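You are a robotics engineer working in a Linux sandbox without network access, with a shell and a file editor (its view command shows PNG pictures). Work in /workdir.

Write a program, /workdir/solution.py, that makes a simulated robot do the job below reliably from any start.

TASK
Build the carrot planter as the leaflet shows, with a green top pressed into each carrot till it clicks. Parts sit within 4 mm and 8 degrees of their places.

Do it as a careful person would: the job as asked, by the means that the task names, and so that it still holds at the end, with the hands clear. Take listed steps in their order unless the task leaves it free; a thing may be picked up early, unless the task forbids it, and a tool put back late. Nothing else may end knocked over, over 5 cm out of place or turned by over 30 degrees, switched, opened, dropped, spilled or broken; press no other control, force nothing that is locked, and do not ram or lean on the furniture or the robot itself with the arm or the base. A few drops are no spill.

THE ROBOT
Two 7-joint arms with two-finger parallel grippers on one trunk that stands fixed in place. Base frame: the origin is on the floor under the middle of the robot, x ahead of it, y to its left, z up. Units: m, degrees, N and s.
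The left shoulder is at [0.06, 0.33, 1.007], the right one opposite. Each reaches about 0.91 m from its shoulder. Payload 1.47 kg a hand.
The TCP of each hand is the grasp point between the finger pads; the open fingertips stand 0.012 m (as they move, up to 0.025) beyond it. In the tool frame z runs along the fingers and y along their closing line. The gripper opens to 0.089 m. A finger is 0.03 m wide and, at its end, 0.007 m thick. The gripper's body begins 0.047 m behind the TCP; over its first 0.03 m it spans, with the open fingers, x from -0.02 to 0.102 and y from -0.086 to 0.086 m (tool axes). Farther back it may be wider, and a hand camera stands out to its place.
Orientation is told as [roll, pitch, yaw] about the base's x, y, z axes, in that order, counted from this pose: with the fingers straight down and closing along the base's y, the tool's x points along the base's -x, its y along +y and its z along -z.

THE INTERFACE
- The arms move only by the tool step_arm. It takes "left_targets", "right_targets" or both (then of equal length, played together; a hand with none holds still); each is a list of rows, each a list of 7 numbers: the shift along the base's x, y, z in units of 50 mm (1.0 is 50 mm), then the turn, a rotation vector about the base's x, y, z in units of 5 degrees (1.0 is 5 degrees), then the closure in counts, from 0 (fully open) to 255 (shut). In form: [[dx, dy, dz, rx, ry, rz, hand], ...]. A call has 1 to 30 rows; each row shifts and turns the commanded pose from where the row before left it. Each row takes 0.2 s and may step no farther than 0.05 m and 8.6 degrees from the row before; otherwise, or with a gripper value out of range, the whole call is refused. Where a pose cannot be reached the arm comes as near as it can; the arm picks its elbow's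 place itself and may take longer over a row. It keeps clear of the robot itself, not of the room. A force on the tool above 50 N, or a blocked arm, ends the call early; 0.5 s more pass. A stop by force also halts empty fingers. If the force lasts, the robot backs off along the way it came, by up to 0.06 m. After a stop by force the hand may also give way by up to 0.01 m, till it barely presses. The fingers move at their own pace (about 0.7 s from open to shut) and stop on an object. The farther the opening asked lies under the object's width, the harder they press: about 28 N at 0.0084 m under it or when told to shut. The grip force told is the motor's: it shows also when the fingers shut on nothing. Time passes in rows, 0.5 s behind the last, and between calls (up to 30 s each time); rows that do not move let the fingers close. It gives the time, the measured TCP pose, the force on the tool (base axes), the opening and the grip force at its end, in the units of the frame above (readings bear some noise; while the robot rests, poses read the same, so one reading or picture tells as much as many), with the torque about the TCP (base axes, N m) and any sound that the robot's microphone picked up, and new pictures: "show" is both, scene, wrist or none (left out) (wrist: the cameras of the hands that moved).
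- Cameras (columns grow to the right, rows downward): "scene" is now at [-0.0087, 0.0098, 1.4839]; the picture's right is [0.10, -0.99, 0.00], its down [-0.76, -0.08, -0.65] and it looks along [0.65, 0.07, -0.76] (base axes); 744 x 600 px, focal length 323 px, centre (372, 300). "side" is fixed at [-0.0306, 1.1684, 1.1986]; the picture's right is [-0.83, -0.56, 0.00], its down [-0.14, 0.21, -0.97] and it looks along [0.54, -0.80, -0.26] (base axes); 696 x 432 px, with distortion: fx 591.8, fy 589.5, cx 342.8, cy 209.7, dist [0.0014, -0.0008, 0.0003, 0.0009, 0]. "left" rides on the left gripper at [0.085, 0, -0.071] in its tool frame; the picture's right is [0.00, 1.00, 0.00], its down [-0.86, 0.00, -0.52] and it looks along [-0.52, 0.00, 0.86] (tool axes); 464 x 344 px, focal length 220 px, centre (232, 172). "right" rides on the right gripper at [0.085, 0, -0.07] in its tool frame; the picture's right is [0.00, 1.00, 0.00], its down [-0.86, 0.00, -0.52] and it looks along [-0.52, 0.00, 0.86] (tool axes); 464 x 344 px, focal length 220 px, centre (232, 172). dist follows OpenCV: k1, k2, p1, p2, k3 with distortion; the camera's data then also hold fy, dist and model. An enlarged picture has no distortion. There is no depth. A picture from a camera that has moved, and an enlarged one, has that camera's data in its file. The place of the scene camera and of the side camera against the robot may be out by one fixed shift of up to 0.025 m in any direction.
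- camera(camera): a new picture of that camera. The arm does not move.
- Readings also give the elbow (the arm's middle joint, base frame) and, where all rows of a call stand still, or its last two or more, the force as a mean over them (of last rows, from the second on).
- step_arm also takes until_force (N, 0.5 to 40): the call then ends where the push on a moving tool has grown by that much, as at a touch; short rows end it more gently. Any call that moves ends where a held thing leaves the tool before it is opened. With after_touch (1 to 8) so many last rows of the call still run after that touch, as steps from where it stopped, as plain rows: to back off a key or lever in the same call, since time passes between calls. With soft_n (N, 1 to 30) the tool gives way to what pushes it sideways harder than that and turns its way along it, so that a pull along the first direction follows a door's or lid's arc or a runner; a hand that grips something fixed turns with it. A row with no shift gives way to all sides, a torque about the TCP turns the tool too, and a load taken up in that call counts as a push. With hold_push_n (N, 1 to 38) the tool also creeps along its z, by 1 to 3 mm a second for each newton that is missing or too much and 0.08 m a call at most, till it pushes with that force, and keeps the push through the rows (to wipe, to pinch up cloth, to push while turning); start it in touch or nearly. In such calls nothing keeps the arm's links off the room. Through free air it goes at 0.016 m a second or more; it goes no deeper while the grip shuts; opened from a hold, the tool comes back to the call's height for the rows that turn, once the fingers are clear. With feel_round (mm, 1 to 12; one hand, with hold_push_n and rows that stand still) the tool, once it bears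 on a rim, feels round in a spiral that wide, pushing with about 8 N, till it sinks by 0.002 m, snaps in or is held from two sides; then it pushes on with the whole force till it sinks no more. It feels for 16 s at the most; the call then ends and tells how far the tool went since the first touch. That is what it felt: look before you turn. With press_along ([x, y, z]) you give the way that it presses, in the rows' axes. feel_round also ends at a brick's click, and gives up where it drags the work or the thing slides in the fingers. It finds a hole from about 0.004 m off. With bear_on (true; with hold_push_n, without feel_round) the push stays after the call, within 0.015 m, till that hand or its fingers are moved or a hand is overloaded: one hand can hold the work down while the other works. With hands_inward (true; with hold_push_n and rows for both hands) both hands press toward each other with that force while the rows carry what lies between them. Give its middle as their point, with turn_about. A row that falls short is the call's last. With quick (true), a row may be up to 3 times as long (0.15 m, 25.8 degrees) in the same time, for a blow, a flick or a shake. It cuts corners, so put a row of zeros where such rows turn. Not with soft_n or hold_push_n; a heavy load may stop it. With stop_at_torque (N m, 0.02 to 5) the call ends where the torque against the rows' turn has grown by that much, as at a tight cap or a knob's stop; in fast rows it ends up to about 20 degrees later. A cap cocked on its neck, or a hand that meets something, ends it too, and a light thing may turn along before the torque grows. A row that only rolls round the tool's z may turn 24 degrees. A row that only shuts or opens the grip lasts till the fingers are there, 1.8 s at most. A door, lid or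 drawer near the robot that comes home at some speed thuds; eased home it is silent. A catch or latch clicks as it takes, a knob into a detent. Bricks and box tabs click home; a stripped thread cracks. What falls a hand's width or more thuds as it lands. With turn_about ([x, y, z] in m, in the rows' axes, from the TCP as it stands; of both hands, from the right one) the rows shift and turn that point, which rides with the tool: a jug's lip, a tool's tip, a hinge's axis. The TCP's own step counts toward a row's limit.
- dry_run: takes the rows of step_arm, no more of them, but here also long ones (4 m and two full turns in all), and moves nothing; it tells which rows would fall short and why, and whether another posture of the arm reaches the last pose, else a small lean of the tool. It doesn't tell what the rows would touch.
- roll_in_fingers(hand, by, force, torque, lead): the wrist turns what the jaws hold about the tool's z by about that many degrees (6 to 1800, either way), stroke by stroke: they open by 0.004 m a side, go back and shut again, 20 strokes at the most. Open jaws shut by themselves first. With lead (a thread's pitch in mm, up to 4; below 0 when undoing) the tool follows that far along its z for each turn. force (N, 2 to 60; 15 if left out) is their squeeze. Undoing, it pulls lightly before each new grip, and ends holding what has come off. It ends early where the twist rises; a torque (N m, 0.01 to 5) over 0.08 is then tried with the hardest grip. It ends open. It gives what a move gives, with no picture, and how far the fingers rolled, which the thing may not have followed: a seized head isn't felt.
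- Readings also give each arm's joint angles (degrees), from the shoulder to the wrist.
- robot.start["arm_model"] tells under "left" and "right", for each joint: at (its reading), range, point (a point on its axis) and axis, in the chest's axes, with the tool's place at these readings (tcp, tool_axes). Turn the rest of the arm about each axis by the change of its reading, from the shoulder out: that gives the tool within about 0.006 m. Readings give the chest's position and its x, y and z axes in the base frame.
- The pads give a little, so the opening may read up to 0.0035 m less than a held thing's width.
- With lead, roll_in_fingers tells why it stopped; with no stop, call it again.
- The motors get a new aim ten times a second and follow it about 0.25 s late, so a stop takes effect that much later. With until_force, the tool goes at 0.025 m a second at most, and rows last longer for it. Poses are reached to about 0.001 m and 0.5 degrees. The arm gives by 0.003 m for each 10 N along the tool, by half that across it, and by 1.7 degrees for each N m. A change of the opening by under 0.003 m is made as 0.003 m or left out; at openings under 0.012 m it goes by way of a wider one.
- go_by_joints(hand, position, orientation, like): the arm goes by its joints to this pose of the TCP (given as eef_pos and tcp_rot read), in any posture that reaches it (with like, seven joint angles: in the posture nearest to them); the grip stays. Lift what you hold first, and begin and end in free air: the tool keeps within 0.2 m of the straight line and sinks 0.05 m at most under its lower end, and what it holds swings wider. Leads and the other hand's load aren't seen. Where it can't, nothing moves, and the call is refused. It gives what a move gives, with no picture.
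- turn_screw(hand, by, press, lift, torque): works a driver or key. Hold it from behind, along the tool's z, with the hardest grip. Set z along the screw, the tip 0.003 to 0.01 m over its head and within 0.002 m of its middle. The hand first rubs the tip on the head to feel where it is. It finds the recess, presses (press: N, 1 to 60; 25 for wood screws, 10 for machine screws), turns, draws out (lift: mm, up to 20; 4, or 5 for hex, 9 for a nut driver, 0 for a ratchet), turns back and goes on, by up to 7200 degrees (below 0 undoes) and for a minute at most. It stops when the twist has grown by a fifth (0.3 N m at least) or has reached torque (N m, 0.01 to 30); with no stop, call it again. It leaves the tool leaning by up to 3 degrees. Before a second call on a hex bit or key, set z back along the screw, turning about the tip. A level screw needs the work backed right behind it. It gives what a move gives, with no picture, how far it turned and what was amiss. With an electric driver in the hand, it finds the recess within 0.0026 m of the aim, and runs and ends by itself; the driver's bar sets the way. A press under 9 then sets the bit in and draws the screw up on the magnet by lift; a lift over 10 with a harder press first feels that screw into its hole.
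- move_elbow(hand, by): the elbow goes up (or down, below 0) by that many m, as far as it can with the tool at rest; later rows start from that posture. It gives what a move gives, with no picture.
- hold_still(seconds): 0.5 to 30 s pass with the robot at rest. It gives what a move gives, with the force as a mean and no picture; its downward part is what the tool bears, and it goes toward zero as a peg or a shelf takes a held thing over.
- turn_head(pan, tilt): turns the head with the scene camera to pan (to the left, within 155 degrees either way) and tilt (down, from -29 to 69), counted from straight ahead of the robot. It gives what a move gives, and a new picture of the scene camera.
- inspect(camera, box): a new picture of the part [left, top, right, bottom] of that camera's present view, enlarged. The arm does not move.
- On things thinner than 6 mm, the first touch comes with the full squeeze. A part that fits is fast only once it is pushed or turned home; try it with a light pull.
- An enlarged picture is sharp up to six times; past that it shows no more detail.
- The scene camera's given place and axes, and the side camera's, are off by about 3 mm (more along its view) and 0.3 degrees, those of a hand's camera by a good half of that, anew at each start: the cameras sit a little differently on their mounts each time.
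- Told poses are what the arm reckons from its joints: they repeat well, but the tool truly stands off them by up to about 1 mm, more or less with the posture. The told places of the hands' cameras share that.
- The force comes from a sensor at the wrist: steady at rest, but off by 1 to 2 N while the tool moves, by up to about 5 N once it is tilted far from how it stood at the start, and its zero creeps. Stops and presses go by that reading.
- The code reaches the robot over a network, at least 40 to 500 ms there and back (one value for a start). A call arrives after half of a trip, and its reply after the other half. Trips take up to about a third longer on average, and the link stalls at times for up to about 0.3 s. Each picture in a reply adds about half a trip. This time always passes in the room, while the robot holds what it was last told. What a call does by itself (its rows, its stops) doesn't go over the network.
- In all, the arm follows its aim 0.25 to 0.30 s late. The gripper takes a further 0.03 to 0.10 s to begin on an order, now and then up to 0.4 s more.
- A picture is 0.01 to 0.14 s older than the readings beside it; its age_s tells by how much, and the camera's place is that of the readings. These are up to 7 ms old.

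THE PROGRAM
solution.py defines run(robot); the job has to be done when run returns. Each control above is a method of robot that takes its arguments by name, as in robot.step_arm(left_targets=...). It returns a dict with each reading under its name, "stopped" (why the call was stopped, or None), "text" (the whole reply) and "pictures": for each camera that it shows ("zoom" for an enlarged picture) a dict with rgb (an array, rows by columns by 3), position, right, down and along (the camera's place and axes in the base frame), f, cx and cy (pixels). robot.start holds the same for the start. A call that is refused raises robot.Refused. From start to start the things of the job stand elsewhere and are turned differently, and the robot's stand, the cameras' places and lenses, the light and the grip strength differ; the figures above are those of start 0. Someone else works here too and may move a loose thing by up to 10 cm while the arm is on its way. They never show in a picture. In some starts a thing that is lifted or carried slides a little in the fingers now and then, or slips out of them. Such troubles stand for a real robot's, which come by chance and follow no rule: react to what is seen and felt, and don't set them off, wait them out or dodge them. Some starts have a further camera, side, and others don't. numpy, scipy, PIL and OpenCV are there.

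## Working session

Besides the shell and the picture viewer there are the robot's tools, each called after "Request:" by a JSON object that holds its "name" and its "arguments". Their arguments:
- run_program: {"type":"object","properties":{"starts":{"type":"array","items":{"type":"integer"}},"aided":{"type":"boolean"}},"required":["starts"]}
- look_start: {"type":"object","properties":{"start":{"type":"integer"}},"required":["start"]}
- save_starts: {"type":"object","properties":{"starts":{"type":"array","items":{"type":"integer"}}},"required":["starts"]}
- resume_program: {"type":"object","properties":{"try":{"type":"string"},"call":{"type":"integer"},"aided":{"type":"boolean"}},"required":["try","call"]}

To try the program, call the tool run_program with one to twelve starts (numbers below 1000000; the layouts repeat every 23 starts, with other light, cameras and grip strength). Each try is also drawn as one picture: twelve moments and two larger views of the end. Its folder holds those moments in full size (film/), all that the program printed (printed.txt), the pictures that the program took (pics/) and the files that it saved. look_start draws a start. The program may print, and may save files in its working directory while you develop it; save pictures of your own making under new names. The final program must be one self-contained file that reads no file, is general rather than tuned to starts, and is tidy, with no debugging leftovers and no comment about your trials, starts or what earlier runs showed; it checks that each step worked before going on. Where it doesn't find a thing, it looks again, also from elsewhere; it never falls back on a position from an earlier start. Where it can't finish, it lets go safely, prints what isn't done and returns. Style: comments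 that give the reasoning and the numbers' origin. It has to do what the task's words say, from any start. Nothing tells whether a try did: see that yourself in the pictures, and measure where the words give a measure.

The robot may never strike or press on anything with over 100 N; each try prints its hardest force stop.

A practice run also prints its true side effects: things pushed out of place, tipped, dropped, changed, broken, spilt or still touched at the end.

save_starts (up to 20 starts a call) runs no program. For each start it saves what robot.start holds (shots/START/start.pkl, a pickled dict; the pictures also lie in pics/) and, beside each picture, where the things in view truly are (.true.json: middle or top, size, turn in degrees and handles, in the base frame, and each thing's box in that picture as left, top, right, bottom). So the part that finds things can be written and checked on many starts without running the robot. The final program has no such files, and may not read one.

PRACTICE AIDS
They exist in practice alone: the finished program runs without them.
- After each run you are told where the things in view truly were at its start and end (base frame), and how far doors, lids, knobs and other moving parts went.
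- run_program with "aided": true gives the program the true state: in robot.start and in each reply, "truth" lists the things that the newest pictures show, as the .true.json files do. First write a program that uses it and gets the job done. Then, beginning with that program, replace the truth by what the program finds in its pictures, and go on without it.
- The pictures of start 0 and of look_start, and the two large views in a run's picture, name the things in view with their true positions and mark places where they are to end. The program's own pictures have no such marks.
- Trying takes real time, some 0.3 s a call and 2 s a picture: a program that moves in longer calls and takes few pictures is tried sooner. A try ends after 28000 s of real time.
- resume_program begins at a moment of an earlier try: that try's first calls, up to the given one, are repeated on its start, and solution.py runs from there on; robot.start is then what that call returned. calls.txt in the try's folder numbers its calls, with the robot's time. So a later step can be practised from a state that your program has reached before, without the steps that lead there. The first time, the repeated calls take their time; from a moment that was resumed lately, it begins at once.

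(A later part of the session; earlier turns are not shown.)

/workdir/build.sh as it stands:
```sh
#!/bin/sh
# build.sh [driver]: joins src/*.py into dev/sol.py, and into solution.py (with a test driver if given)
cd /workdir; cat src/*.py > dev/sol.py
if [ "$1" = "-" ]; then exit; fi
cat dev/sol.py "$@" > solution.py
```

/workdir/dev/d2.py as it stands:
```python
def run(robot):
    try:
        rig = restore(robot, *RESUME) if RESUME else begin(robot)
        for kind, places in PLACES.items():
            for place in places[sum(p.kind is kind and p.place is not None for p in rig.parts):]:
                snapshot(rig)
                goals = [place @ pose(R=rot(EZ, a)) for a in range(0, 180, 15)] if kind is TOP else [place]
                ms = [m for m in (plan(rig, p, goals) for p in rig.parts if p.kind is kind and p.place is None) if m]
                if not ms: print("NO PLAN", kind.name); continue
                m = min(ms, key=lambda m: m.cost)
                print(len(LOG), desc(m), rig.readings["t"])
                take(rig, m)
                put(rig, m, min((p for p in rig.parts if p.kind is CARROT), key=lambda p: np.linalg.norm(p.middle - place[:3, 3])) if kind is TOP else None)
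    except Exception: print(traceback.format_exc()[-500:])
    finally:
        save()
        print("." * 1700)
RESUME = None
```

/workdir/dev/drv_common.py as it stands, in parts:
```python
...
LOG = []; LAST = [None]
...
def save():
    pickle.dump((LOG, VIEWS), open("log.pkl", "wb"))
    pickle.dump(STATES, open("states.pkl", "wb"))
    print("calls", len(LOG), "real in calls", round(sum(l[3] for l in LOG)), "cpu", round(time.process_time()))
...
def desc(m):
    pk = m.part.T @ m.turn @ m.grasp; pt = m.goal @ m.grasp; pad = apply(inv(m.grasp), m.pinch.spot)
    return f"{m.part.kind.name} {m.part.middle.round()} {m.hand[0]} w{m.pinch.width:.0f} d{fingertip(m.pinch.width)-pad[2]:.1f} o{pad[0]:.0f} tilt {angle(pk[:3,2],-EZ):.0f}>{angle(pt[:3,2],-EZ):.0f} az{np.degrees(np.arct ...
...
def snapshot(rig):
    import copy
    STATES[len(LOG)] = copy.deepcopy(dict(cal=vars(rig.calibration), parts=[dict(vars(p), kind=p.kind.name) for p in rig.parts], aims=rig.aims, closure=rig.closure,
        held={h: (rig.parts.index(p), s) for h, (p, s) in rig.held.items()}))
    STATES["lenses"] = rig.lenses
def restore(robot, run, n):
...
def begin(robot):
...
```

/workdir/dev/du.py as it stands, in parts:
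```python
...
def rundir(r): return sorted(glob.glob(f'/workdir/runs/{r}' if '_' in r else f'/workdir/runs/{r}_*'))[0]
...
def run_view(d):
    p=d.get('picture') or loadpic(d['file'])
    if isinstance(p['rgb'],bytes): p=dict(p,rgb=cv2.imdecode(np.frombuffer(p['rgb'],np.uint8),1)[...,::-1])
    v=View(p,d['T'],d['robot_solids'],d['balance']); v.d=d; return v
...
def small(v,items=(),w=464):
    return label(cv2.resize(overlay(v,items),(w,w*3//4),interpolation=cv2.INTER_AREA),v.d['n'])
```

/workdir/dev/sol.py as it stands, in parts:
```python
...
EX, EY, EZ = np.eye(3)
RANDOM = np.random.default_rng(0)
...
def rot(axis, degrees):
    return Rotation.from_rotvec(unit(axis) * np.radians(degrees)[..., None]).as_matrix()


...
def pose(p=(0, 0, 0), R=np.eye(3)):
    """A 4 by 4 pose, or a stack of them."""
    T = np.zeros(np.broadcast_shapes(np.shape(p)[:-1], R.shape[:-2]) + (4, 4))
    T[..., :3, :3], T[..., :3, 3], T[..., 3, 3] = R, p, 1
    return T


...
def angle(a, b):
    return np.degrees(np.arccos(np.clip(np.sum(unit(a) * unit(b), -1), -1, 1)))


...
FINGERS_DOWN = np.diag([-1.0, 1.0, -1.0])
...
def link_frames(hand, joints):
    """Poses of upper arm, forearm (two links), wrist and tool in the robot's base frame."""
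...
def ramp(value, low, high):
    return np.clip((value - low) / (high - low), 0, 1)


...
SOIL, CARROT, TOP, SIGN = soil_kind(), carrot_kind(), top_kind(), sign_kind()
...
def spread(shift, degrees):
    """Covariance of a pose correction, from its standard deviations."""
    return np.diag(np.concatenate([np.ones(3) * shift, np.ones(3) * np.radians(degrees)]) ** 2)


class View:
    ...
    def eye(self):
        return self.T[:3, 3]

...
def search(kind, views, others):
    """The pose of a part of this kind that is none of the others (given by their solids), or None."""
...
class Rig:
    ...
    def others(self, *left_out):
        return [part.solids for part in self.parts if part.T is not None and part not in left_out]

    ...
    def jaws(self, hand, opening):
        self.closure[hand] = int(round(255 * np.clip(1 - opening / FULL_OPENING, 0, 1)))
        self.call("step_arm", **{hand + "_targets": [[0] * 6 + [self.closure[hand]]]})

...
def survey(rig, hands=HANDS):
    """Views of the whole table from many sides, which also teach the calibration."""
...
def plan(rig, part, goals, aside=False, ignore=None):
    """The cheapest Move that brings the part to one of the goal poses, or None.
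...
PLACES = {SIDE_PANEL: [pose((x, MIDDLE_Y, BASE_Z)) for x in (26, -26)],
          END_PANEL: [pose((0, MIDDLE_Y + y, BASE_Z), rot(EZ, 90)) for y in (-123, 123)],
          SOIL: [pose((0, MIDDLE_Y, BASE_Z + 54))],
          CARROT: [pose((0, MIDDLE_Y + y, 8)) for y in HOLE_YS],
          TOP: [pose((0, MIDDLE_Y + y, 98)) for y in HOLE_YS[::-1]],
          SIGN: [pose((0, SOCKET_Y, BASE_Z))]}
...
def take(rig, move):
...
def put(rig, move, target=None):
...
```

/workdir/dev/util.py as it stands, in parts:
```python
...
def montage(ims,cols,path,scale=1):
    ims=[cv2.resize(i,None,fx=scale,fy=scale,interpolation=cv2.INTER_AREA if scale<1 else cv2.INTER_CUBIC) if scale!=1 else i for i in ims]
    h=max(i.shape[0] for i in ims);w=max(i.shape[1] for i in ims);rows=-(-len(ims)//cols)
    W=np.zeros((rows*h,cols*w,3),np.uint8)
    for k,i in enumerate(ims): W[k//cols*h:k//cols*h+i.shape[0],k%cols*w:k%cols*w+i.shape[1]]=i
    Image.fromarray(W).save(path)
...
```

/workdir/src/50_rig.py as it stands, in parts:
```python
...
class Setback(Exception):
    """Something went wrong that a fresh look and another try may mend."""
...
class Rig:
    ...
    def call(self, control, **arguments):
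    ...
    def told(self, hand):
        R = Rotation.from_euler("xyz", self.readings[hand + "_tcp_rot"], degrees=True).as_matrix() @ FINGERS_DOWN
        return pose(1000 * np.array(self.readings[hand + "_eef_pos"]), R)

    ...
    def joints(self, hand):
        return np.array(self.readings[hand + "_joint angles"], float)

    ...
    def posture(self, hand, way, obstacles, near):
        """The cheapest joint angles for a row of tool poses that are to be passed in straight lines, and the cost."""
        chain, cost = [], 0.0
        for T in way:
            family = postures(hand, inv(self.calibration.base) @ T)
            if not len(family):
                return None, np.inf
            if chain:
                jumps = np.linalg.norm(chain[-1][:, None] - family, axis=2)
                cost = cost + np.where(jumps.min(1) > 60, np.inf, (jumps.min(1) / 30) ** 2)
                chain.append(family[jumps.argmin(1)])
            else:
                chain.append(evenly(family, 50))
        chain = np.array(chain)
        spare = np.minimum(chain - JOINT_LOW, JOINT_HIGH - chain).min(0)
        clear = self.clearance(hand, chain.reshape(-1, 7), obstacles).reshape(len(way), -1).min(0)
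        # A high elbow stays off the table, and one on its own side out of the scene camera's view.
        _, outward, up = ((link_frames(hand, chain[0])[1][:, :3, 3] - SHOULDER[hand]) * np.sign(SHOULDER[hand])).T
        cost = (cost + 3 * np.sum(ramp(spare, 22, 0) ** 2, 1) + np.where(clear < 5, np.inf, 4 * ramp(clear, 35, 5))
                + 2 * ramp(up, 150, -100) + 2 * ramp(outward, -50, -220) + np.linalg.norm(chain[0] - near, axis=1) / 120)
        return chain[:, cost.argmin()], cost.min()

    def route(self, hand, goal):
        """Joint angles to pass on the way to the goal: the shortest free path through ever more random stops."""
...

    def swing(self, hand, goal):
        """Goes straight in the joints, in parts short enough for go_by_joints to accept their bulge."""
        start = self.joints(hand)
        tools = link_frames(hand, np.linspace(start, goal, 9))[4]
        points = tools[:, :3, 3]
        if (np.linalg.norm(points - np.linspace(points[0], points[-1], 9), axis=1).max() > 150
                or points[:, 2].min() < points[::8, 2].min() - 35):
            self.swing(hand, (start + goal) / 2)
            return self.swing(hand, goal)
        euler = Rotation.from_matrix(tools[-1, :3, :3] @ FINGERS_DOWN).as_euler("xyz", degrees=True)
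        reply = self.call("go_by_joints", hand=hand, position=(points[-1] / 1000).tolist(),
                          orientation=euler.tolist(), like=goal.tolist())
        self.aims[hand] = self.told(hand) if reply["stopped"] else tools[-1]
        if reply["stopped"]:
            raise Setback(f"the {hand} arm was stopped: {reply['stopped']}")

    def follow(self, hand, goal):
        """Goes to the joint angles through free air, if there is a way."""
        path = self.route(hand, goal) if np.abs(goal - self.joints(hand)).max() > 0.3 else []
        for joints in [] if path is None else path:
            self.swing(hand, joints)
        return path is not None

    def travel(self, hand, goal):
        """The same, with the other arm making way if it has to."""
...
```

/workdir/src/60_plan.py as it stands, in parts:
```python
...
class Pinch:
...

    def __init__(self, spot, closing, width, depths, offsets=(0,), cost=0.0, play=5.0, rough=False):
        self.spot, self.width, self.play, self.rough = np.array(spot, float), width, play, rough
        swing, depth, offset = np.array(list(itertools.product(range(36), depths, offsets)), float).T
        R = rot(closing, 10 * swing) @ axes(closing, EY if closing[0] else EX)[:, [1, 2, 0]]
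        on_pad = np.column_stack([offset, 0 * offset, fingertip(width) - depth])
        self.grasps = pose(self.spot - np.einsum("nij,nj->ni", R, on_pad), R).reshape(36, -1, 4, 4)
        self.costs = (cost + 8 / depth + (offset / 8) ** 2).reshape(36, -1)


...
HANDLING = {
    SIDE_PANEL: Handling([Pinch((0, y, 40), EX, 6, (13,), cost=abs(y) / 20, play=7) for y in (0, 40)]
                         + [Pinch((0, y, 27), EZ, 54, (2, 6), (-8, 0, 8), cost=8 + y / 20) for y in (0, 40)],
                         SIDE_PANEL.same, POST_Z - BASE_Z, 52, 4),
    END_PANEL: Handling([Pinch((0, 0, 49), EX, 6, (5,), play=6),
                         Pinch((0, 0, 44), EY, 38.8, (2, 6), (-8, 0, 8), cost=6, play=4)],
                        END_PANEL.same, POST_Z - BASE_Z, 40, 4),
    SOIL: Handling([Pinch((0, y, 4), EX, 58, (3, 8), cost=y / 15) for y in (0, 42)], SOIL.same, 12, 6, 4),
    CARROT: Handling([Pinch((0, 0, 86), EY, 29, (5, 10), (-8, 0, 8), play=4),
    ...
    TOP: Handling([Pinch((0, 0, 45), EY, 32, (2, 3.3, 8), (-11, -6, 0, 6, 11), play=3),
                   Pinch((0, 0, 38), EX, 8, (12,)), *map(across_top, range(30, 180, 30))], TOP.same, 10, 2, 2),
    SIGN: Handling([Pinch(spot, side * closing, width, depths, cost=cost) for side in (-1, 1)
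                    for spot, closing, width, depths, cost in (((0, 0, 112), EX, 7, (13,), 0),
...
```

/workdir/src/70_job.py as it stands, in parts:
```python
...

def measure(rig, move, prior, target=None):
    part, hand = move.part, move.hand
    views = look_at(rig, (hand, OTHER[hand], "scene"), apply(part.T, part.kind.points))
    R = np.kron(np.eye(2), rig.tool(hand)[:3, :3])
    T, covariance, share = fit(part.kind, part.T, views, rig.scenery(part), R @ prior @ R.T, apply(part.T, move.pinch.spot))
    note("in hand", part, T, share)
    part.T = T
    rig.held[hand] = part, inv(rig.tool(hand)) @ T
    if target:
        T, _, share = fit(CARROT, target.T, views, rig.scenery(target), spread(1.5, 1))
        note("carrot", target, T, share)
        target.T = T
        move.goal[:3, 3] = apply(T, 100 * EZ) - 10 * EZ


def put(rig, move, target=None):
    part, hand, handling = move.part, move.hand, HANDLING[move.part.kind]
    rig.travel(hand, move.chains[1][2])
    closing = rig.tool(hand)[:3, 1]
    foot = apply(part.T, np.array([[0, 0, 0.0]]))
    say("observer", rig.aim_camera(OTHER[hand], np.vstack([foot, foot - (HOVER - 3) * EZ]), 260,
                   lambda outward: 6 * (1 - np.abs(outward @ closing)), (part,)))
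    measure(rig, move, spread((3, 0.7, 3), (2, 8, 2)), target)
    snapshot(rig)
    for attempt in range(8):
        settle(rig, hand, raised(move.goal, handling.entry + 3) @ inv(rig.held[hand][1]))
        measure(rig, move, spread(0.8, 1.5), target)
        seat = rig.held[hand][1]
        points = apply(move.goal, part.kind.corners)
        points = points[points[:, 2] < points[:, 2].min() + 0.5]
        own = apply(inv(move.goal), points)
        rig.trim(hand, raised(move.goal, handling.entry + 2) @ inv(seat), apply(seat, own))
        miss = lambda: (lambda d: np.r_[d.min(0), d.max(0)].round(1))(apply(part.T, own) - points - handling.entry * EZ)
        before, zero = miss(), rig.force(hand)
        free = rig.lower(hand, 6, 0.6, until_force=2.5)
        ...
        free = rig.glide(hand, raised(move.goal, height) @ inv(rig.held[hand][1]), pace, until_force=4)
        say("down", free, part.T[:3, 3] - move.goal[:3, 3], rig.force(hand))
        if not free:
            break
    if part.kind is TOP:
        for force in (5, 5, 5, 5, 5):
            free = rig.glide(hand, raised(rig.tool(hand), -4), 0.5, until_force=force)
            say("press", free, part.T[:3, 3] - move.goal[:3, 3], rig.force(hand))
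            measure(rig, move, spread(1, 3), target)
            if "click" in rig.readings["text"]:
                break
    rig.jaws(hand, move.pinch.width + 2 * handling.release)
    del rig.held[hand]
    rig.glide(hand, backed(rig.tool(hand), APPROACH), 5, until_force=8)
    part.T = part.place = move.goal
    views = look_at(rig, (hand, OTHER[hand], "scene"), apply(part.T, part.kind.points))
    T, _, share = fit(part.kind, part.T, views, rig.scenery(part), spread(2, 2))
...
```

```bash
cd /workdir/dev && cat > c12.py <<'E'
from du import *
def nimble(hand,q,w=212):
    T=link_frames(hand,q[...,None,:]+np.vstack([np.zeros(7),np.eye(7)*.01]))[4]
    d=(T[...,1:,:3,:]-T[...,:1,:3,:])*100
    J=(d*[w,w,w,1]).reshape(*d.shape[:-2],12)
    return np.linalg.svd(J,compute_uv=False)[...,5]
a = np.array([-19.5, 31.4, 3., 85.4, -145.9, -58.7, 52.7]); b = np.array([-11.6, 41.8, 28.4, 77.5, -101.8, 3.1, 54.2]);up = np.array([0, -12, 0, 0, 0, 0, 0.])
f=lambda t:a+t*(b-a);e=np.eye(7)[4]
def show(n,p,q,h='left'):
    l=np.linspace(p,q,60);T=link_frames(h,l)[4];P=T[:,:3,3]
    v=nimble(h,l); upv=T[0,2,:3]; tilt=angle(T[:,:3,:3]@upv,EZ)
    print(n,v[[0,-1]],v.min().round(2),'tilt',tilt[-1].round(),tilt.max().round(),'sink',(P[[0,-1],2].min()-P[:,2].min()).round(),'q6',p[5].round(),q[5].round())
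for n,p,q in [('no',f(0),f(1)),('no',f(0),f(.9)),('ok',f(0),f(.8)),('ok',f(.8),f(0)),('ok',f(.6),f(1)),('ok',f(1),f(.8)),('ok',f(1),f(1.2)),('no',f(1.2),f(.6)),('no',f(1.2),f(0)+up),('ok',f(1.2),f(1)+up),('no',f(1)+up,f(0)+up),('ok',f(1)+up,f(1.6)+up),('no',f(1.6)+up,a+up+40*e),('no',f(1.6)+up,a+up+60*e),('ok',f(1.6)+up,a+up+80*e),('ok',a+up+80*e,a+up),('ok',a+up,a+up+100*e)]: show(n,p,q)
out=[]
for r in glob.glob('/workdir/runs/00[89]_*')+glob.glob('/workdir/runs/01[12]_*'):
    L,D=pickle.load(open(r+'/log.pkl','rb'))[:2]
    for c,kw,r,dt in L:
        if c=='go_by_joints' and r:
            h=kw['hand'];q=np.array(kw['like']);p=np.array(prev[h+'_joint angles'])
            out.append((nimble(h,np.linspace(p,q,60)).min().round(2),p.round(),q.round(),round(r['t']-prev['t'],1)))
        if 'left_eef_pos' in r: prev=r
out.sort(key=lambda o:o[0])
for o in out[:10]: print(*o)
E
python c12.py | cut -c1-130
```

```text
no [1.5  0.53] 0.28 tilt 34.0 34.0 sink 0.0 q6 -59.0 3.0
no [1.5  0.36] 0.28 tilt 34.0 34.0 sink 0.0 q6 -59.0 -3.0
ok [1.5  0.28] 0.28 tilt 33.0 33.0 sink 0.0 q6 -59.0 -9.0
ok [0.28 1.5 ] 0.28 tilt 33.0 33.0 sink 0.0 q6 -9.0 -59.0
ok [0.52 0.53] 0.28 tilt 13.0 13.0 sink 0.0 q6 -22.0 3.0
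ok [0.53 0.28] 0.28 tilt 7.0 7.0 sink 0.0 q6 3.0 -9.0
ok [0.53 0.94] 0.53 tilt 7.0 7.0 sink 0.0 q6 3.0 15.0
no [0.94 0.52] 0.28 tilt 19.0 19.0 sink 0.0 q6 15.0 -22.0
no [0.94 1.45] 0.27 tilt 37.0 37.0 sink 0.0 q6 15.0 -59.0
ok [0.94 0.53] 0.53 tilt 18.0 18.0 sink 0.0 q6 15.0 3.0
no [0.53 1.45] 0.23 tilt 44.0 44.0 sink 0.0 q6 3.0 -59.0
ok [0.53 1.53] 0.53 tilt 29.0 29.0 sink 0.0 q6 3.0 40.0
no [1.53 1.19] 0.03 tilt 23.0 26.0 sink 0.0 q6 40.0 -59.0
no [1.53 1.17] 0.1 tilt 31.0 31.0 sink 0.0 q6 40.0 -59.0
ok [1.53 1.24] 0.22 tilt 44.0 44.0 sink 0.0 q6 40.0 -59.0
ok [1.24 1.45] 1.17 tilt 77.0 77.0 sink 0.0 q6 -59.0 -59.0
ok [1.45 1.4 ] 1.17 tilt 96.0 96.0 sink 0.0 q6 -59.0 -59.0
0.01 [ 19.  -1. -18. 133.  38.  27. -10.] [ 46.  -5.   4. 139. 133. -42. -66.] 3.5
0.02 [  0.   3.  -6. 127.  40.  31. -14.] [ 40.  -7.   1. 139. 133. -38. -73.] 3.4
0.02 [ 10.  -8. -11. 140.  35.  24.  -4.] [ 51.  -5.   3. 139. 134. -46. -59.] 3.2
0.02 [ 13.  69.   9.  18.  -8.  94. 109.] [  6.  23.  18. 107. -10.  50. 122.] 2.7
0.03 [  8.  -9. -12. 142.  36.  24.  -6.] [ 50.  -7.   1. 142. 134. -46. -58.] 4.3
0.04 [ -2.  46.   2.  69. -80.  -2.  89.] [ -17.   49.   -2.   66. -158.  -72.   67.] 2.5
0.04 [ -2.  46.   2.  68. -81.  -3.  89.] [ -17.   48.   -2.   66. -158.  -71.   67.] 2.5
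0.06 [-17.   8.   8. 121.  39.  37. -22.] [ 30. -13.  -0. 143. 137. -31. -92.] 3.1
0.1 [ 43.  -5.  10. 139. 135. -46. -59.] [ 22. -22.   5. 117.  67.  27. -74.] 2.7
0.1 [ 46.  -5.   4. 139. 133. -42. -66.] [ 23. -23.   2. 117.  67.  29. -78.] 2.5
```

```bash
cd /workdir
python - <<'E'
p='src/50_rig.py'; s=open(p).read()
a=s.index('    def swing('); b=s.index('    def follow(')
s=s[:a]+'''    def swing(self, hand, goal):
        """Goes straight in the joints, in parts where go_by_joints would bulge too far or refuses the whole."""
        start = self.joints(hand)
        tools = link_frames(hand, np.linspace(start, goal, 9))[4]
        points, reply = tools[:, :3, 3], None
        if (np.linalg.norm(points - np.linspace(points[0], points[-1], 9), axis=1).max() < 150
                and points[:, 2].min() > points[::8, 2].min() - 35):
            euler = Rotation.from_matrix(tools[-1, :3, :3] @ FINGERS_DOWN).as_euler("xyz", degrees=True)
            try:
                reply = self.call("go_by_joints", hand=hand, position=(points[-1] / 1000).tolist(),
                                  orientation=euler.tolist(), like=goal.tolist())
            except Setback:
                if np.abs(goal - start).max() < 8:
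                    raise
        if reply is None:
            self.swing(hand, start + RANDOM.uniform(0.4, 0.6) * (goal - start))
            self.swing(hand, goal)
        elif reply["stopped"]:
            self.aims[hand] = self.told(hand)
            raise Setback(f"the {hand} arm was stopped: {reply['stopped']}")
        else:
            self.aims[hand] = tools[-1]

'''+s[b:]
s=s.replace('''2 * ramp(outward, -50, -220) + np.linalg.norm(chain[0] - near, axis=1) / 120)
''','''2 * ramp(outward, -50, -220) + np.linalg.norm(chain[0] - near, axis=1) / 120)
        # To bend the wrist backward, the arm has to pass close by a singular posture.
        cost += 2 * ramp(chain[0, :, 5], 25, 5)
''')
open(p,'w').write(s)
p='src/60_plan.py'; s=open(p).read()
s=s.replace("play=5.0, rough=False):","play=5.0, rough=False, flat=False):")
s=s.replace("        swing, depth, offset =","        self.flat = flat\n        swing, depth, offset =")
s=s.replace("cost=abs(y) / 20, play=7)","cost=abs(y) / 20, play=7, flat=True)").replace("(5,), play=6)","(5,), play=6, flat=True)").replace("cost=y / 15)","cost=y / 15, flat=True)").replace("EX, 8, (12,))","EX, 8, (12,), flat=True)").replace("depths, cost=cost)","depths, cost=cost, flat=width < 20)")
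open(p,'w').write(s)
p='src/70_job.py'; s=open(p).read()
s=s.replace("def measure(rig, move, prior, target=None):\n    part, hand = move.part, move.hand\n","def measure(rig, move, slack, target=None):\n    part, hand = move.part, move.hand\n    rock = 0.15 if move.pinch.flat else slack\n    prior = spread((slack, 0.5, slack), (rock, 2.5 * slack, rock))\n")
s=s.replace("spread((3, 0.7, 3), (2, 8, 2)), target","3, target").replace("spread(0.8, 1.5), target","0.8, target").replace("spread(1, 3), target","1.2, target")
open(p,'w').write(s)
E
sed -i 's/^RESUME = .*/RESUME = ("012_start2", 95)/' dev/d2.py; sed -i 's/"\." \* 1700/" " * 1900 + "."/' dev/d2.py;  ./build.sh dev/drv_common.py dev/d2.py
```

```text
(no output)
```

Request:
{"name": "resume_program", "arguments": {"try": "012_start2", "call": 95, "aided": true}}

```text
start 2: the program ran to its end; ended at 430 s after 152 calls; force stops 0; side effects: none; picture: runs/015_start2/film.png
truly, at the start (base frame, m): long side panel middle [0.624, 0.126, 0.775], turned -87.0 degrees; short end panel middle [0.572, 0.374, 0.775], turned -87.0 degrees; long side panel middle [0.578, 0.124, 0.775], turned -87.0 degrees; short end panel middle [0.568, 0.454, 0.775], turned -87.0 degrees; soil board middle [0.514, 0.12, 0.764], turned -87.0 degrees; wooden carrot middle [0.464, 0.29, 0.76], turned 48.0 degrees; wooden carrot middle [0.469, 0.416, 0.76], turned -85.0 degrees; wooden carrot middle [0.483, 0.476, 0.76], turned -122.0 degrees; wooden carrot middle [0.61, 0.376, 0.76], turned 165.0 degrees; wooden carrot middle [0.603, 0.65, 0.752], turned 80.0 degrees; garden sign middle [0.776, -0.156, 0.811], turned -87.0 degrees; carrot top middle [0.828, -0.144, 0.75], turned -119.0 degrees; carrot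 top middle [0.589, -0.203, 0.754], turned -14.0 degrees; carrot top middle [0.857, -0.215, 0.746], turned 123.0 degrees; carrot top middle [0.725, -0.217, 0.754], turned 166.0 degrees; carrot top middle [0.581, -0.136, 0.754], turned -20.0 degrees
truly, at the end (base frame, m): long side panel middle [0.739, 0.152, 0.791], turned -87.0 degrees; short end panel middle [0.721, 0.028, 0.791], turned 3.0 degrees; long side panel middle [0.688, 0.149, 0.791], turned -87.0 degrees; short end panel middle [0.708, 0.274, 0.791], turned 4.0 degrees; soil board middle [0.714, 0.151, 0.822], turned 93.0 degrees; wooden carrot middle [0.464, 0.29, 0.76], turned 48.0 degrees; wooden carrot middle [0.558, 0.303, 0.765], turned -123.0 degrees; wooden carrot middle [0.717, 0.109, 0.806], turned 47.0 degrees; wooden carrot middle [0.61, 0.376, 0.76], turned 165.0 degrees; wooden carrot middle [0.718, 0.068, 0.806], turned -68.0 degrees; garden sign middle [0.776, -0.156, 0.811], turned -87.0 degrees; carrot top middle [0.828, -0.144, 0.75], turned -119.0 degrees; carrot top middle [0.589, -0.203, 0.754], turned -14.0 degrees; carrot top middle [0.857, -0.215, 0.746], turned 123.0 degrees; carrot top middle [0.725, -0.217, 0.754], turned 166.0 degrees; carrot top middle [0.581, -0.136, 0.754], turned -20.0 degrees
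nded pose is now the measured one
   TEXT 247 ['heard: thud']
ine 1021, in travel
    if not (self.follow(hand, goal) or self.rest(OTHER[hand]) and self.follow(hand, goal)):
            ~~~~~~~~~~~^^^^^^^^^^^^
  File "solution.py", line 1016, in follow
    self.swing(hand, joints)
    ~~~~~~~~~~^^^^^^^^^^^^^^
  File "solution.py", line 1008, in swing
    raise Setback(f"the {hand} arm was stopped: {reply['stopped']}")
<run_path>.Setback: the left arm was stopped: stopped (left hand): the held thing left the tool; the commanded pose is now the measured one

calls 247 real in calls 194 cpu 15
                                                                                                                                                                                                                                                                                                                                                                                                                                                                                                                                                                                                                                                                                                                                                                                                                                                                                                                                                                                                                                                                                                                                                                                                                                                                                                                                                                                                                                                                                                                                                                                                                                                                                                                                                                                                                                                                          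                                                                                                  .
```

```bash
cd /workdir && cat runs/015_start2/printed.txt | tr -s ' .' | grep -v "lifted\|observer True"
```

```text
95 end panel [-130. 250. 28.] l w6 d5.0 o-0 tilt 20>20 az-0 slide 29 cost 16.5 166.5
 [103] before grasp end panel [-129.6 250.4 0.3] tilt 0.5 share 0.98 moved [ 0. 0.4 -0.6] [-0. 0.5 -0.1] err [ 0.23 0.1 -0.28] 0
 [106] gripped 6.1 6 [ 0.09 -0.2 0.1 ] 23.0
 [113] in hand end panel [ 0.5 -102.9 110.2] tilt 0.1 share 0.74 moved [ 0.4 -0.1 0.4] [-0. 0. -0.] err [ 0.07 0.35 -0.46] 0
 [117] in hand end panel [ -0.2 -102.8 84.8] tilt 0.1 share 0.80 moved [-0. 0.1 0.4] [ 0. 0. -0.] err [0.42 0.41 0.09] 0
 [118] ENTER True [-0.2 0.2 2.7 -0.2 0.2 2.8] [-0.4 -0.1 -2.4 -0.4 -0.1 -2.3] [ 0.1 -0.01 -0.1 ]
 [119] down True [ 0.04 0.19 32.36] [ 0.25 -0.91 0.4 ]
 [120] down True [ 0.05 0.39 28.26] [ 0.16 -0.71 0.2 ]
 [124] built in end panel [ -0.1 -102.7 16.1] tilt 0.2 share 0.84 moved [-0.1 0.3 0.1] [ 0.1 0.2 -0.2] err [-0.47 0.58 -0.52] 0
124 end panel [-130. 330. 28.] l w6 d5.0 o0 tilt 1>0 az-0 slide 26 cost 12.8 214.2
 [129] before grasp end panel [-129.5 330.5 0.4] tilt 0.6 share 0.98 moved [ 0.2 0.5 -0.8] [-0.1 0.3 0. ] err [ 0.02 0.13 -0.18] 0
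 [132] gripped 6.1 6 [ 0.07 -0.6 0.4 ] 22.5
 [140] in hand end panel [ 1. 143.1 110. ] tilt 0.6 share 0.84 moved [ 0.9 0.1 -0.4] [ 0.1 -0.5 -0. ] err [0.26 0.03 0.36] 1
 [144] in hand end panel [ -0.3 143.4 85.4] tilt 0.1 share 0.84 moved [-0.1 0.1 0.5] [ 0. -0.1 -0. ] err [ 0.11 0.2 -0.15] 0
 [146] ENTER True [0.2 0.1 2.3 0.2 0.1 2.6] [ 0.4 0. -4.1 0.4 0.1 -3.8] [-0.09 0.11 -0. ]
 [147] down True [ 0.42 -0.4 29.55] [ 0.08 -0.3 0.1 ]
 [148] down True [ 0.62 -0.31 25.65] [-0.22 -0.39 0.5 ]
 [152] built in end panel [ 0.1 143.2 16.3] tilt 0.2 share 0.78 moved [0.1 0.2 0.3] [-0. -0.2 0.4] err [-0.52 0.2 -0.28] 0
152 soil board [-202. -0. 16.] l w58 d8.0 o0 tilt 0>0 az-90 slide 0 cost 4.2 256.9
 [158] before grasp soil board [-202.1 -0. 12.1] tilt 0.3 share 0.99 moved [-0.2 0. 0. ] [ 0.1 -0. 0.1] err [-0.75 0.42 -0.51] 0
 [161] gripped 58.1 58 [-0.41 -0.18 0.3 ] 24.0
 [169] in hand soil board [ 0.2 19.8 117.6] tilt 179.7 share 0.90 moved [-0.1 -0.1 -0.2] [-0. 0.3 0.1] err [ 0.17 -0.07 -1.02] 0
 [173] in hand soil board [ 0.1 20.2 92.6] tilt 179.9 share 0.88 moved [ 0.2 -0.3 -0.3] [0. 0.2 0. ] err [ 0.06 0.28 -1.04] 0
 [174] ENTER True [-0.1 0.2 2.4 0.2 0.2 2.8] [-0.3 -0.1 -3.4 -0. -0.1 -3. ] [-0.19 0.21 -0.3 ]
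 [175] down True [ 0.03 -0.33 4.1 ] [ 0.19 -0.11 -0.1 ]
 [176] down False [ 0.24 0.15 -0. ] [ 0.07 -0.6 0.7 ]
 [181] built in soil board [-0.1 20.4 78.1] tilt 179.3 share 0.90 moved [-0.1 0.4 0.1] [-0. 0.7 -0.1] err [-0.12 0.52 -0.56] 0
181 carrot [-84. 524. 4.] l w29 d10.0 o-8 tilt 7>80 az15 slide 0 cost 9.2 304.7
 [188] before grasp carrot [-35.2 511.9 0.4] tilt 85.3 share 0.84 moved [ 0.7 -0.3 -0.1] [0. 0.1 0.1] err [ 0.85 -0.31 -0. ] 85
 [191] gripped 28.5 29 [-0.22 -0.29 0.3 ] 23.8
 [197] in hand carrot [ 1.1 -63.1 105.5] tilt 0.5 share 0.81 moved [ 0.9 0.2 -0.6] [-0.1 -0.6 -0.6] err [ 0.1 0.06 -1.17] 1
 [200] in hand carrot [ 0.2 -64.2 81.2] tilt 0.0 share 0.83 moved [-0.3 -0.4 0. ] [-0.1 0.1 -0.1] err [ 0.73 -0.07 -0.45] 0
 [201] ENTER True [ 0.2 -0.2 3.2 0.2 -0.2 3.2] [ 0.3 0. -3.2 0.3 0. -3.2] [0.01 0.1 0.1 ]
 [202] down True [0.3 0.99 4. ] [ 0.55 -1.03 0. ]
 [203] down False [ 0.31 0.93 -0.5 ] [ 0.65 -1.04 0.6 ]
 [207] built in carrot [ 0.2 -62.4 8.3] tilt 0.6 share 0.82 moved [0.2 1.6 0.3] [ 0.6 -0.3 -0.2] err [ 0.36 0.3 -0.41] 0
207 carrot [-213. 357. 13.] l w29 d5.0 o0 tilt 66>20 az-60 slide 0 cost 10.3 357.0
 [215] before grasp carrot [-172.8 328.3 8.8] tilt 85.7 share 0.92 moved [-0.2 0.3 -0.3] [ 0.1 -0. -0.1] err [0.16 0.75 0.06] 85
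 [218] gripped 28.5 29 [ 0.55 -1.03 0.6 ] 24.0
 [226] in hand carrot [ -3.4 -23.2 105.6] tilt 2.4 share 0.69 moved [-3.6 -1. -0.6] [-0.8 2.3 -1.9] err [-1.08 0.52 -0.05] 1
 [230] in hand carrot [ 0.3 -22.9 81.1] tilt 0.3 share 0.68 moved [ 0.3 -0.1 0.4] [ 0. -0.3 -0.1] err [-0.66 0.36 -0.58] 1
 [232] ENTER True [0.5 0.9 2.5 0.5 0.9 2.6] [ 0.1 0.6 -3.8 0.2 0.6 -3.7] [ 0.22 0.39 -0.1 ]
 [233] down True [ 0.21 -0.96 4.07] [-0.51 -0.17 -0. ]
 [234] down False [ 0.12 -0.86 0.87] [ 0.07 -0.5 0.6 ]
 [238] built in carrot [ 0.2 -21.2 8.2] tilt 0.4 share 0.88 moved [0.2 0.8 0.2] [ 0.4 0.2 -0.1] err [-0.43 0.64 -0.41] 0
238 carrot [-231. 297. 13.] l w29 d10.0 o8 tilt 19>70 az-45 slide 0 cost 11.4 411.7
 [242] before grasp carrot [-181.3 299.5 8.9] tilt 85.9 share 0.97 moved [ 0. 0.2 -0.4] [-0. 0.3 0.1] err [-0.51 -0.09 0.02] 86
 [245] gripped 28.5 29 [-0.23 -0.49 0.3 ] 23.6
STOP 247 go_by_joints stopped (left hand): the held thing left the tool; the commanded pose is now the measured one
 TEXT 247 ['heard: thud']
ine 1021, in travel
 if not (self.follow(hand, goal) or self.rest(OTHER[hand]) and self.follow(hand, goal)):
 ~~~~~~~~~~~^^^^^^^^^^^^
 File "solution.py", line 1016, in follow
 self.swing(hand, joints)
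 ~~~~~~~~~~^^^^^^^^^^^^^^
 File "solution.py", line 1008, in swing
 raise Setback(f"the {hand} arm was stopped: {reply['stopped']}")
<run_path>.Setback: the left arm was stopped: stopped (left hand): the held thing left the tool; the commanded pose is now the measured one

calls 247 real in calls 194 cpu 15
 .
```

```bash
cd /workdir/dev && python calls.py 015 239 247; python - <<'E'
from du import *
L,D=pickle.load(open(rundir('015')+'/log.pkl','rb'))[:2]
print(L[-1][1]); print(L[-1][2]['text'][-330:])
ims=[small(run_view(d),w=400) for d in D if d['n'] in (198,199,200,228,229,230,241,242)]
montage(ims,4,'/workdir/pics/m1.png')
E
```

```text
239 step l t415.6 at [-16.1 -2.5 164.6] n1 ask [0. 0. 0.] [0. 0. 0.] got [ 0.1 -0.1 0. ] [0. 0. 0.] F[-0.1 -0.2 0.2] o37.6
240 go_b l t418.1 at [-295.1 306.5 79.1] q [-55. -15. 39. 159. 53. 28. -54.] dq 2.3 F[-0. -0.6 0.3] o37.6
243 step l t420.9 at [-287.2 301.3 55.9] n5 ask [ 7.4 -4. -23.4] [-0. 0.3 0.1] got [ 7.9 -5.2 -23.2] [-0.1 0.2 0.4] until=8 F[-0.1 -0.4 0.2] o37.6
244 step l t423.8 at [-278.6 297.2 27.5] n11 ask [ 8.5 -4.8 -28.4] [0. 0. 0.] got [ 8.6 -4.1 -28.4] [-0.1 -0. 0.1] until=5 F[ 0.2 -0.3 0.1] o37.6
245 step l t425.0 at [-278.8 297.1 27.6] n1 ask [0. 0. 0.] [0. 0. 0.] got [-0.2 -0.1 0.1] [ 0.1 0. -0.1] F[-0.2 -0.5 0.3] o28.5
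246 step l t428.0 at [-279. 297.3 77.2] n11 ask [-0. 0. 50.] [0. 0. 0.] got [-0.2 0.1 49.6] [-0. 0. 0.1] until=15 F[-0.5 -0.4 -0.5] o28.5
247 go_b l t430.0 at [-180.5 203.4 136.2] q [-53. -0. 44. 138. 51. 40. -2.] dq 22.5 F[ 0.1 -2. 1.2] o0.0 STOP
{'hand': 'left', 'position': [0.572416671008548, 0.27488538675922913, 0.9238164282152432], 'orientation': [45.23227926181567, -19.5884629061699, -122.62573931369015], 'like': [-37.05205401734659, 1.6681359300041265, 32.68491861869123, 133.66582139300567, 73.9146360224058, 39.051415264590844, 2.5]}
.2, 115.3, -115.8, 38.2, -99.7]
right_elbow: [0.2291, -0.307, 1.251]
chest position: [0.0001, -0.0004, 1.0071]
chest axes: [[1.0, -0.0002, -0.0002], [0.0002, 1.0, 0.0005], [0.0002, -0.0005, 1.0]]
head pan, tilt: [-0.1, 50.0]
heard: thud
stopped (left hand): the held thing left the tool; the commanded pose is now the measured one
```

View /workdir/pics/m1.png

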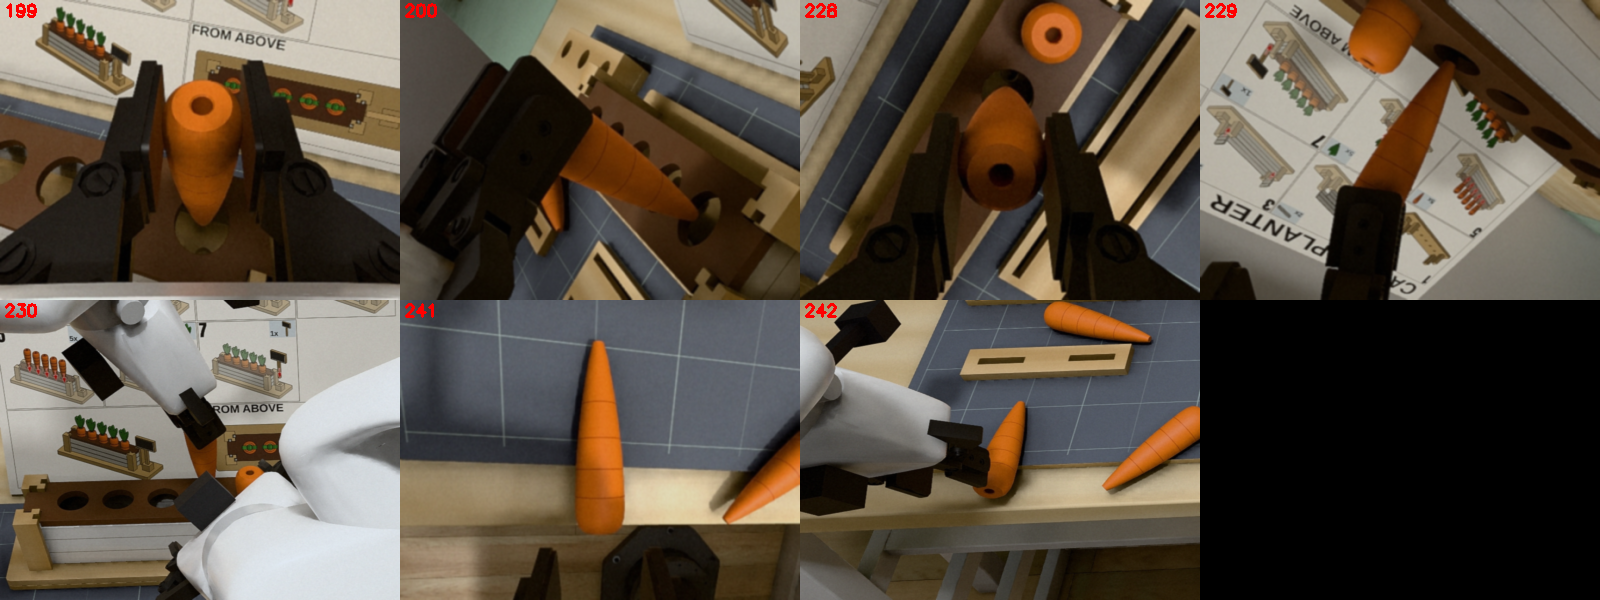

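```bash
cd /workdir
cat > dev/d2.py <<'E'
def run(robot):
    try:
        rig = restore(robot, *RESUME) if RESUME else begin(robot)
        for kind, places in PLACES.items():
            for place in places[sum(p.kind is kind and p.place is not None for p in rig.parts):]:
              for tries in range(3):
                snapshot(rig)
                goals = [place @ pose(R=rot(EZ, a)) for a in range(0, 180, 15)] if kind is TOP else [place]
                ms = [m for m in (plan(rig, p, goals) for p in rig.parts if p.kind is kind and p.place is None) if m]
                if not ms: print("NO PLAN", kind.name); break
                m = min(ms, key=lambda m: m.cost)
                print(len(LOG), desc(m), rig.readings["t"])
                try:
                    take(rig, m)
                    put(rig, m, min((p for p in rig.parts if p.kind is CARROT), key=lambda p: np.linalg.norm(p.middle - place[:3, 3])) if kind is TOP else None)
                    break
                except Setback as s:
                    print("SETBACK", s)
                    if kind is TOP: raise
                    rig.held.clear(); m.part.T = None
                    rig.jaws(m.hand, 88)
                    m.part.T = search(kind, survey(rig, ("left",)), rig.others()); print(m.part.middle)
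    except Exception: print(traceback.format_exc()[-500:])
    finally:
        save()
        print(" " * 1990)
RESUME = ("015_start2", 238)
E
./build.sh dev/drv_common.py dev/d2.py; head -3 runs/015_start2/calls.txt; tail -2 runs/015_start2/calls.txt
```

```text
1 1.3 s turn_head
2 2.2 s camera
3 2.6 s camera
246 428.0 s step_arm
247 430.0 s go_by_joints
```

Request:
{"name": "resume_program", "arguments": {"try": "015_start2", "call": 238, "aided": true}}

```text
start 2: the program ran to its end; ended at 581 s after 109 calls; force stops 0; side effects: none; picture: runs/016_start2/film.png
truly, at the start (base frame, m): long side panel middle [0.624, 0.126, 0.775], turned -87.0 degrees; short end panel middle [0.572, 0.374, 0.775], turned -87.0 degrees; long side panel middle [0.578, 0.124, 0.775], turned -87.0 degrees; short end panel middle [0.568, 0.454, 0.775], turned -87.0 degrees; soil board middle [0.514, 0.12, 0.764], turned -87.0 degrees; wooden carrot middle [0.464, 0.29, 0.76], turned 48.0 degrees; wooden carrot middle [0.469, 0.416, 0.76], turned -85.0 degrees; wooden carrot middle [0.483, 0.476, 0.76], turned -122.0 degrees; wooden carrot middle [0.61, 0.376, 0.76], turned 165.0 degrees; wooden carrot middle [0.603, 0.65, 0.752], turned 80.0 degrees; garden sign middle [0.776, -0.156, 0.811], turned -87.0 degrees; carrot top middle [0.828, -0.144, 0.75], turned -119.0 degrees; carrot top middle [0.589, -0.203, 0.754], turned -14.0 degrees; carrot top middle [0.857, -0.215, 0.746], turned 123.0 degrees; carrot top middle [0.725, -0.217, 0.754], turned 166.0 degrees; carrot top middle [0.581, -0.136, 0.754], turned -20.0 degrees
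truly, at the end (base frame, m): long side panel middle [0.739, 0.152, 0.791], turned -87.0 degrees; short end panel middle [0.721, 0.028, 0.791], turned 3.0 degrees; long side panel middle [0.688, 0.149, 0.791], turned -87.0 degrees; short end panel middle [0.708, 0.274, 0.791], turned 4.0 degrees; soil board middle [0.714, 0.151, 0.822], turned 93.0 degrees; wooden carrot middle [0.712, 0.192, 0.806], turned 31.0 degrees; wooden carrot middle [0.714, 0.151, 0.806], turned 26.0 degrees; wooden carrot middle [0.717, 0.11, 0.806], turned 47.0 degrees; wooden carrot middle [0.71, 0.235, 0.806], turned 60.0 degrees; wooden carrot middle [0.718, 0.068, 0.806], turned -71.0 degrees; garden sign middle [0.723, -0.015, 0.827], turned -87.0 degrees; carrot top middle [0.828, -0.144, 0.75], turned -119.0 degrees; carrot top middle [0.589, -0.203, 0.754], turned -14.0 degrees; carrot top middle [0.857, -0.215, 0.746], turned 123.0 degrees; carrot top middle [0.725, -0.217, 0.754], turned 166.0 degrees; carrot top middle [0.581, -0.136, 0.754], turned -20.0 degrees
 in hand sign [   0.6 -147.    42.9] tilt 0.1 share 0.73 moved [ 0.1 -0.5 -0.3] [-0.1  0.  -0.1] err [-0.55  0.22  0.68] 0
  [340] ENTER True [-0.9 -0.4  2.1 -0.8 -0.3  2.2] [-0.8 -0.7 -3.5 -0.8 -0.6 -3.4] [-0.19  0.21 -0.3 ]
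  [341] down True [-0.44 -0.29  3.75] [ 0.19 -0.21 -0.1 ]
  [342] down False [-0.13  0.    1.56] [ 0.19 -0.11  0.8 ]
  [347] built in sign [   0.6 -146.7   15.8] tilt 0.6 share 0.73 moved [ 0.6  0.3 -0.2] [-0.1 -0.6 -0.2] err [-0.3  -0.29 -0.37] 0
calls 347 real in calls 134 cpu 11
```

```bash
cd /workdir && cat runs/016_start2/printed.txt | tr -s ' .' | grep -v "lifted\|observer True\|in hand carrot"
```

```text
238 carrot [-231. 297. 13.] l w29 d10.0 o8 tilt 19>70 az-45 slide 0 cost 11.4 412.1
 [242] before grasp carrot [-181.3 299.5 9. ] tilt 85.9 share 0.97 moved [ 0.1 0.2 -0.4] [-0. 0.3 0.1] err [-0.46 -0.07 0. ] 86
 [245] gripped 28.5 29 [-0.29 0.12 0.2 ] 23.6
 [258] ENTER True [-0.2 0.2 2.7 -0.2 0.2 2.8] [ 0.1 0.1 -3.4 0.1 0.1 -3.3] [ 0.09 -0.2 0.1 ]
 [259] down True [-0.25 -0.81 4.37] [ 0.05 -1. -0.1 ]
 [260] down False [ 0.28 -1. 0.67] [ 0.34 -1.12 0.2 ]
 [265] built in carrot [-0.3 20.6 8.7] tilt 0.7 share 0.85 moved [-0.3 0.6 0.7] [ 0.6 -0.3 -0.2] err [-0.57 0.17 0.04] 0
265 carrot [-243. 172. 12.] l w29 d5.0 o-0 tilt 27>60 az-75 slide 5 cost 10.5 454.5
 [270] before grasp carrot [-277.4 208. 8.4] tilt 85.7 share 0.98 moved [-0.1 0.1 -0.3] [-0.1 -0. -0.1] err [-0.52 0.25 -0.4 ] 86
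 [273] gripped 28.9 29 [-0.19 0.11 0.5 ] 23.6
 [286] ENTER True [-0. -0. 1.5 0. -0. 1.6] [-0.2 -0.4 -4.3 -0.2 -0.3 -4.3] [-0.08 0.3 -0.3 ]
 [287] down True [ 0.33 -0.3 8.88] [ 0.27 -0.52 -0.1 ]
 [288] down True [-0. -0.72 4.38] [ 0.07 -0.5 -0.2 ]
 [292] built in carrot [ 0.1 61.2 8. ] tilt 0.2 share 0.72 moved [ 0.1 -0.8 0. ] [ 0.1 -0.1 0. ] err [-0.19 0.19 -0.61] 0
292 carrot [-92. 250. 13.] l w29 d5.0 o8 tilt 16>70 az-45 slide 12 cost 15.3 497.1
 [297] before grasp carrot [-108.1 203.2 8.7] tilt 85.6 share 0.94 moved [ 0.2 0.1 -0.4] [ 0.2 -0.1 0. ] err [-0.13 0.34 0.06] 85
 [300] gripped 28.5 29 [-0.19 0.11 0.3 ] 23.8
 [313] ENTER True [0.4 0.3 3. 0.4 0.3 3.1] [ 0.5 0.3 -3.4 0.5 0.3 -3.3] [ 0.12 0.39 -0.5 ]
 [314] down True [-0.13 0.04 16.16] [ 0.17 -0.51 0. ]
 [315] down True [-0.04 -0.06 11.62] [-0.05 -1. -0.2 ]
 [320] built in carrot [ 0.7 103.7 8.2] tilt 0.1 share 0.84 moved [ 0.7 -0.3 0.2] [-0.1 -0.1 0.1] err [ 0.22 -0.16 -0.45] 0
NO PLAN top
NO PLAN top
NO PLAN top
NO PLAN top
NO PLAN top
320 sign [ 47. -290. 62.] r w72 d10.0 o-0 tilt 31>30 az0 slide 0 cost 7.7 538.7
 [324] before grasp sign [ 47.2 -290.4 -0.1] tilt 1.3 share 0.91 moved [0.1 0. 0.9] [-0.1 -0.8 -0.7] err [ 0.14 -0.34 -0.33] 0
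 [327] gripped 71.8 72 [ 0.28 -0.41 2.6 ] 23.7
 [334] in hand sign [ -1.6 -149. 69.6] tilt 1.5 share 0.75 moved [-2. 0.3 1.7] [ 0.2 1.4 -0.1] err [ 0.07 -0.03 1.41] 1
 [338] in hand sign [ 0.6 -147. 42.9] tilt 0.1 share 0.73 moved [ 0.1 -0.5 -0.3] [-0.1 0. -0.1] err [-0.55 0.22 0.68] 0
 [340] ENTER True [-0.9 -0.4 2.1 -0.8 -0.3 2.2] [-0.8 -0.7 -3.5 -0.8 -0.6 -3.4] [-0.19 0.21 -0.3 ]
 [341] down True [-0.44 -0.29 3.75] [ 0.19 -0.21 -0.1 ]
 [342] down False [-0.13 0. 1.56] [ 0.19 -0.11 0.8 ]
 [347] built in sign [ 0.6 -146.7 15.8] tilt 0.6 share 0.73 moved [ 0.6 0.3 -0.2] [-0.1 -0.6 -0.2] err [-0.3 -0.29 -0.37] 0
calls 347 real in calls 134 cpu 11
 
```

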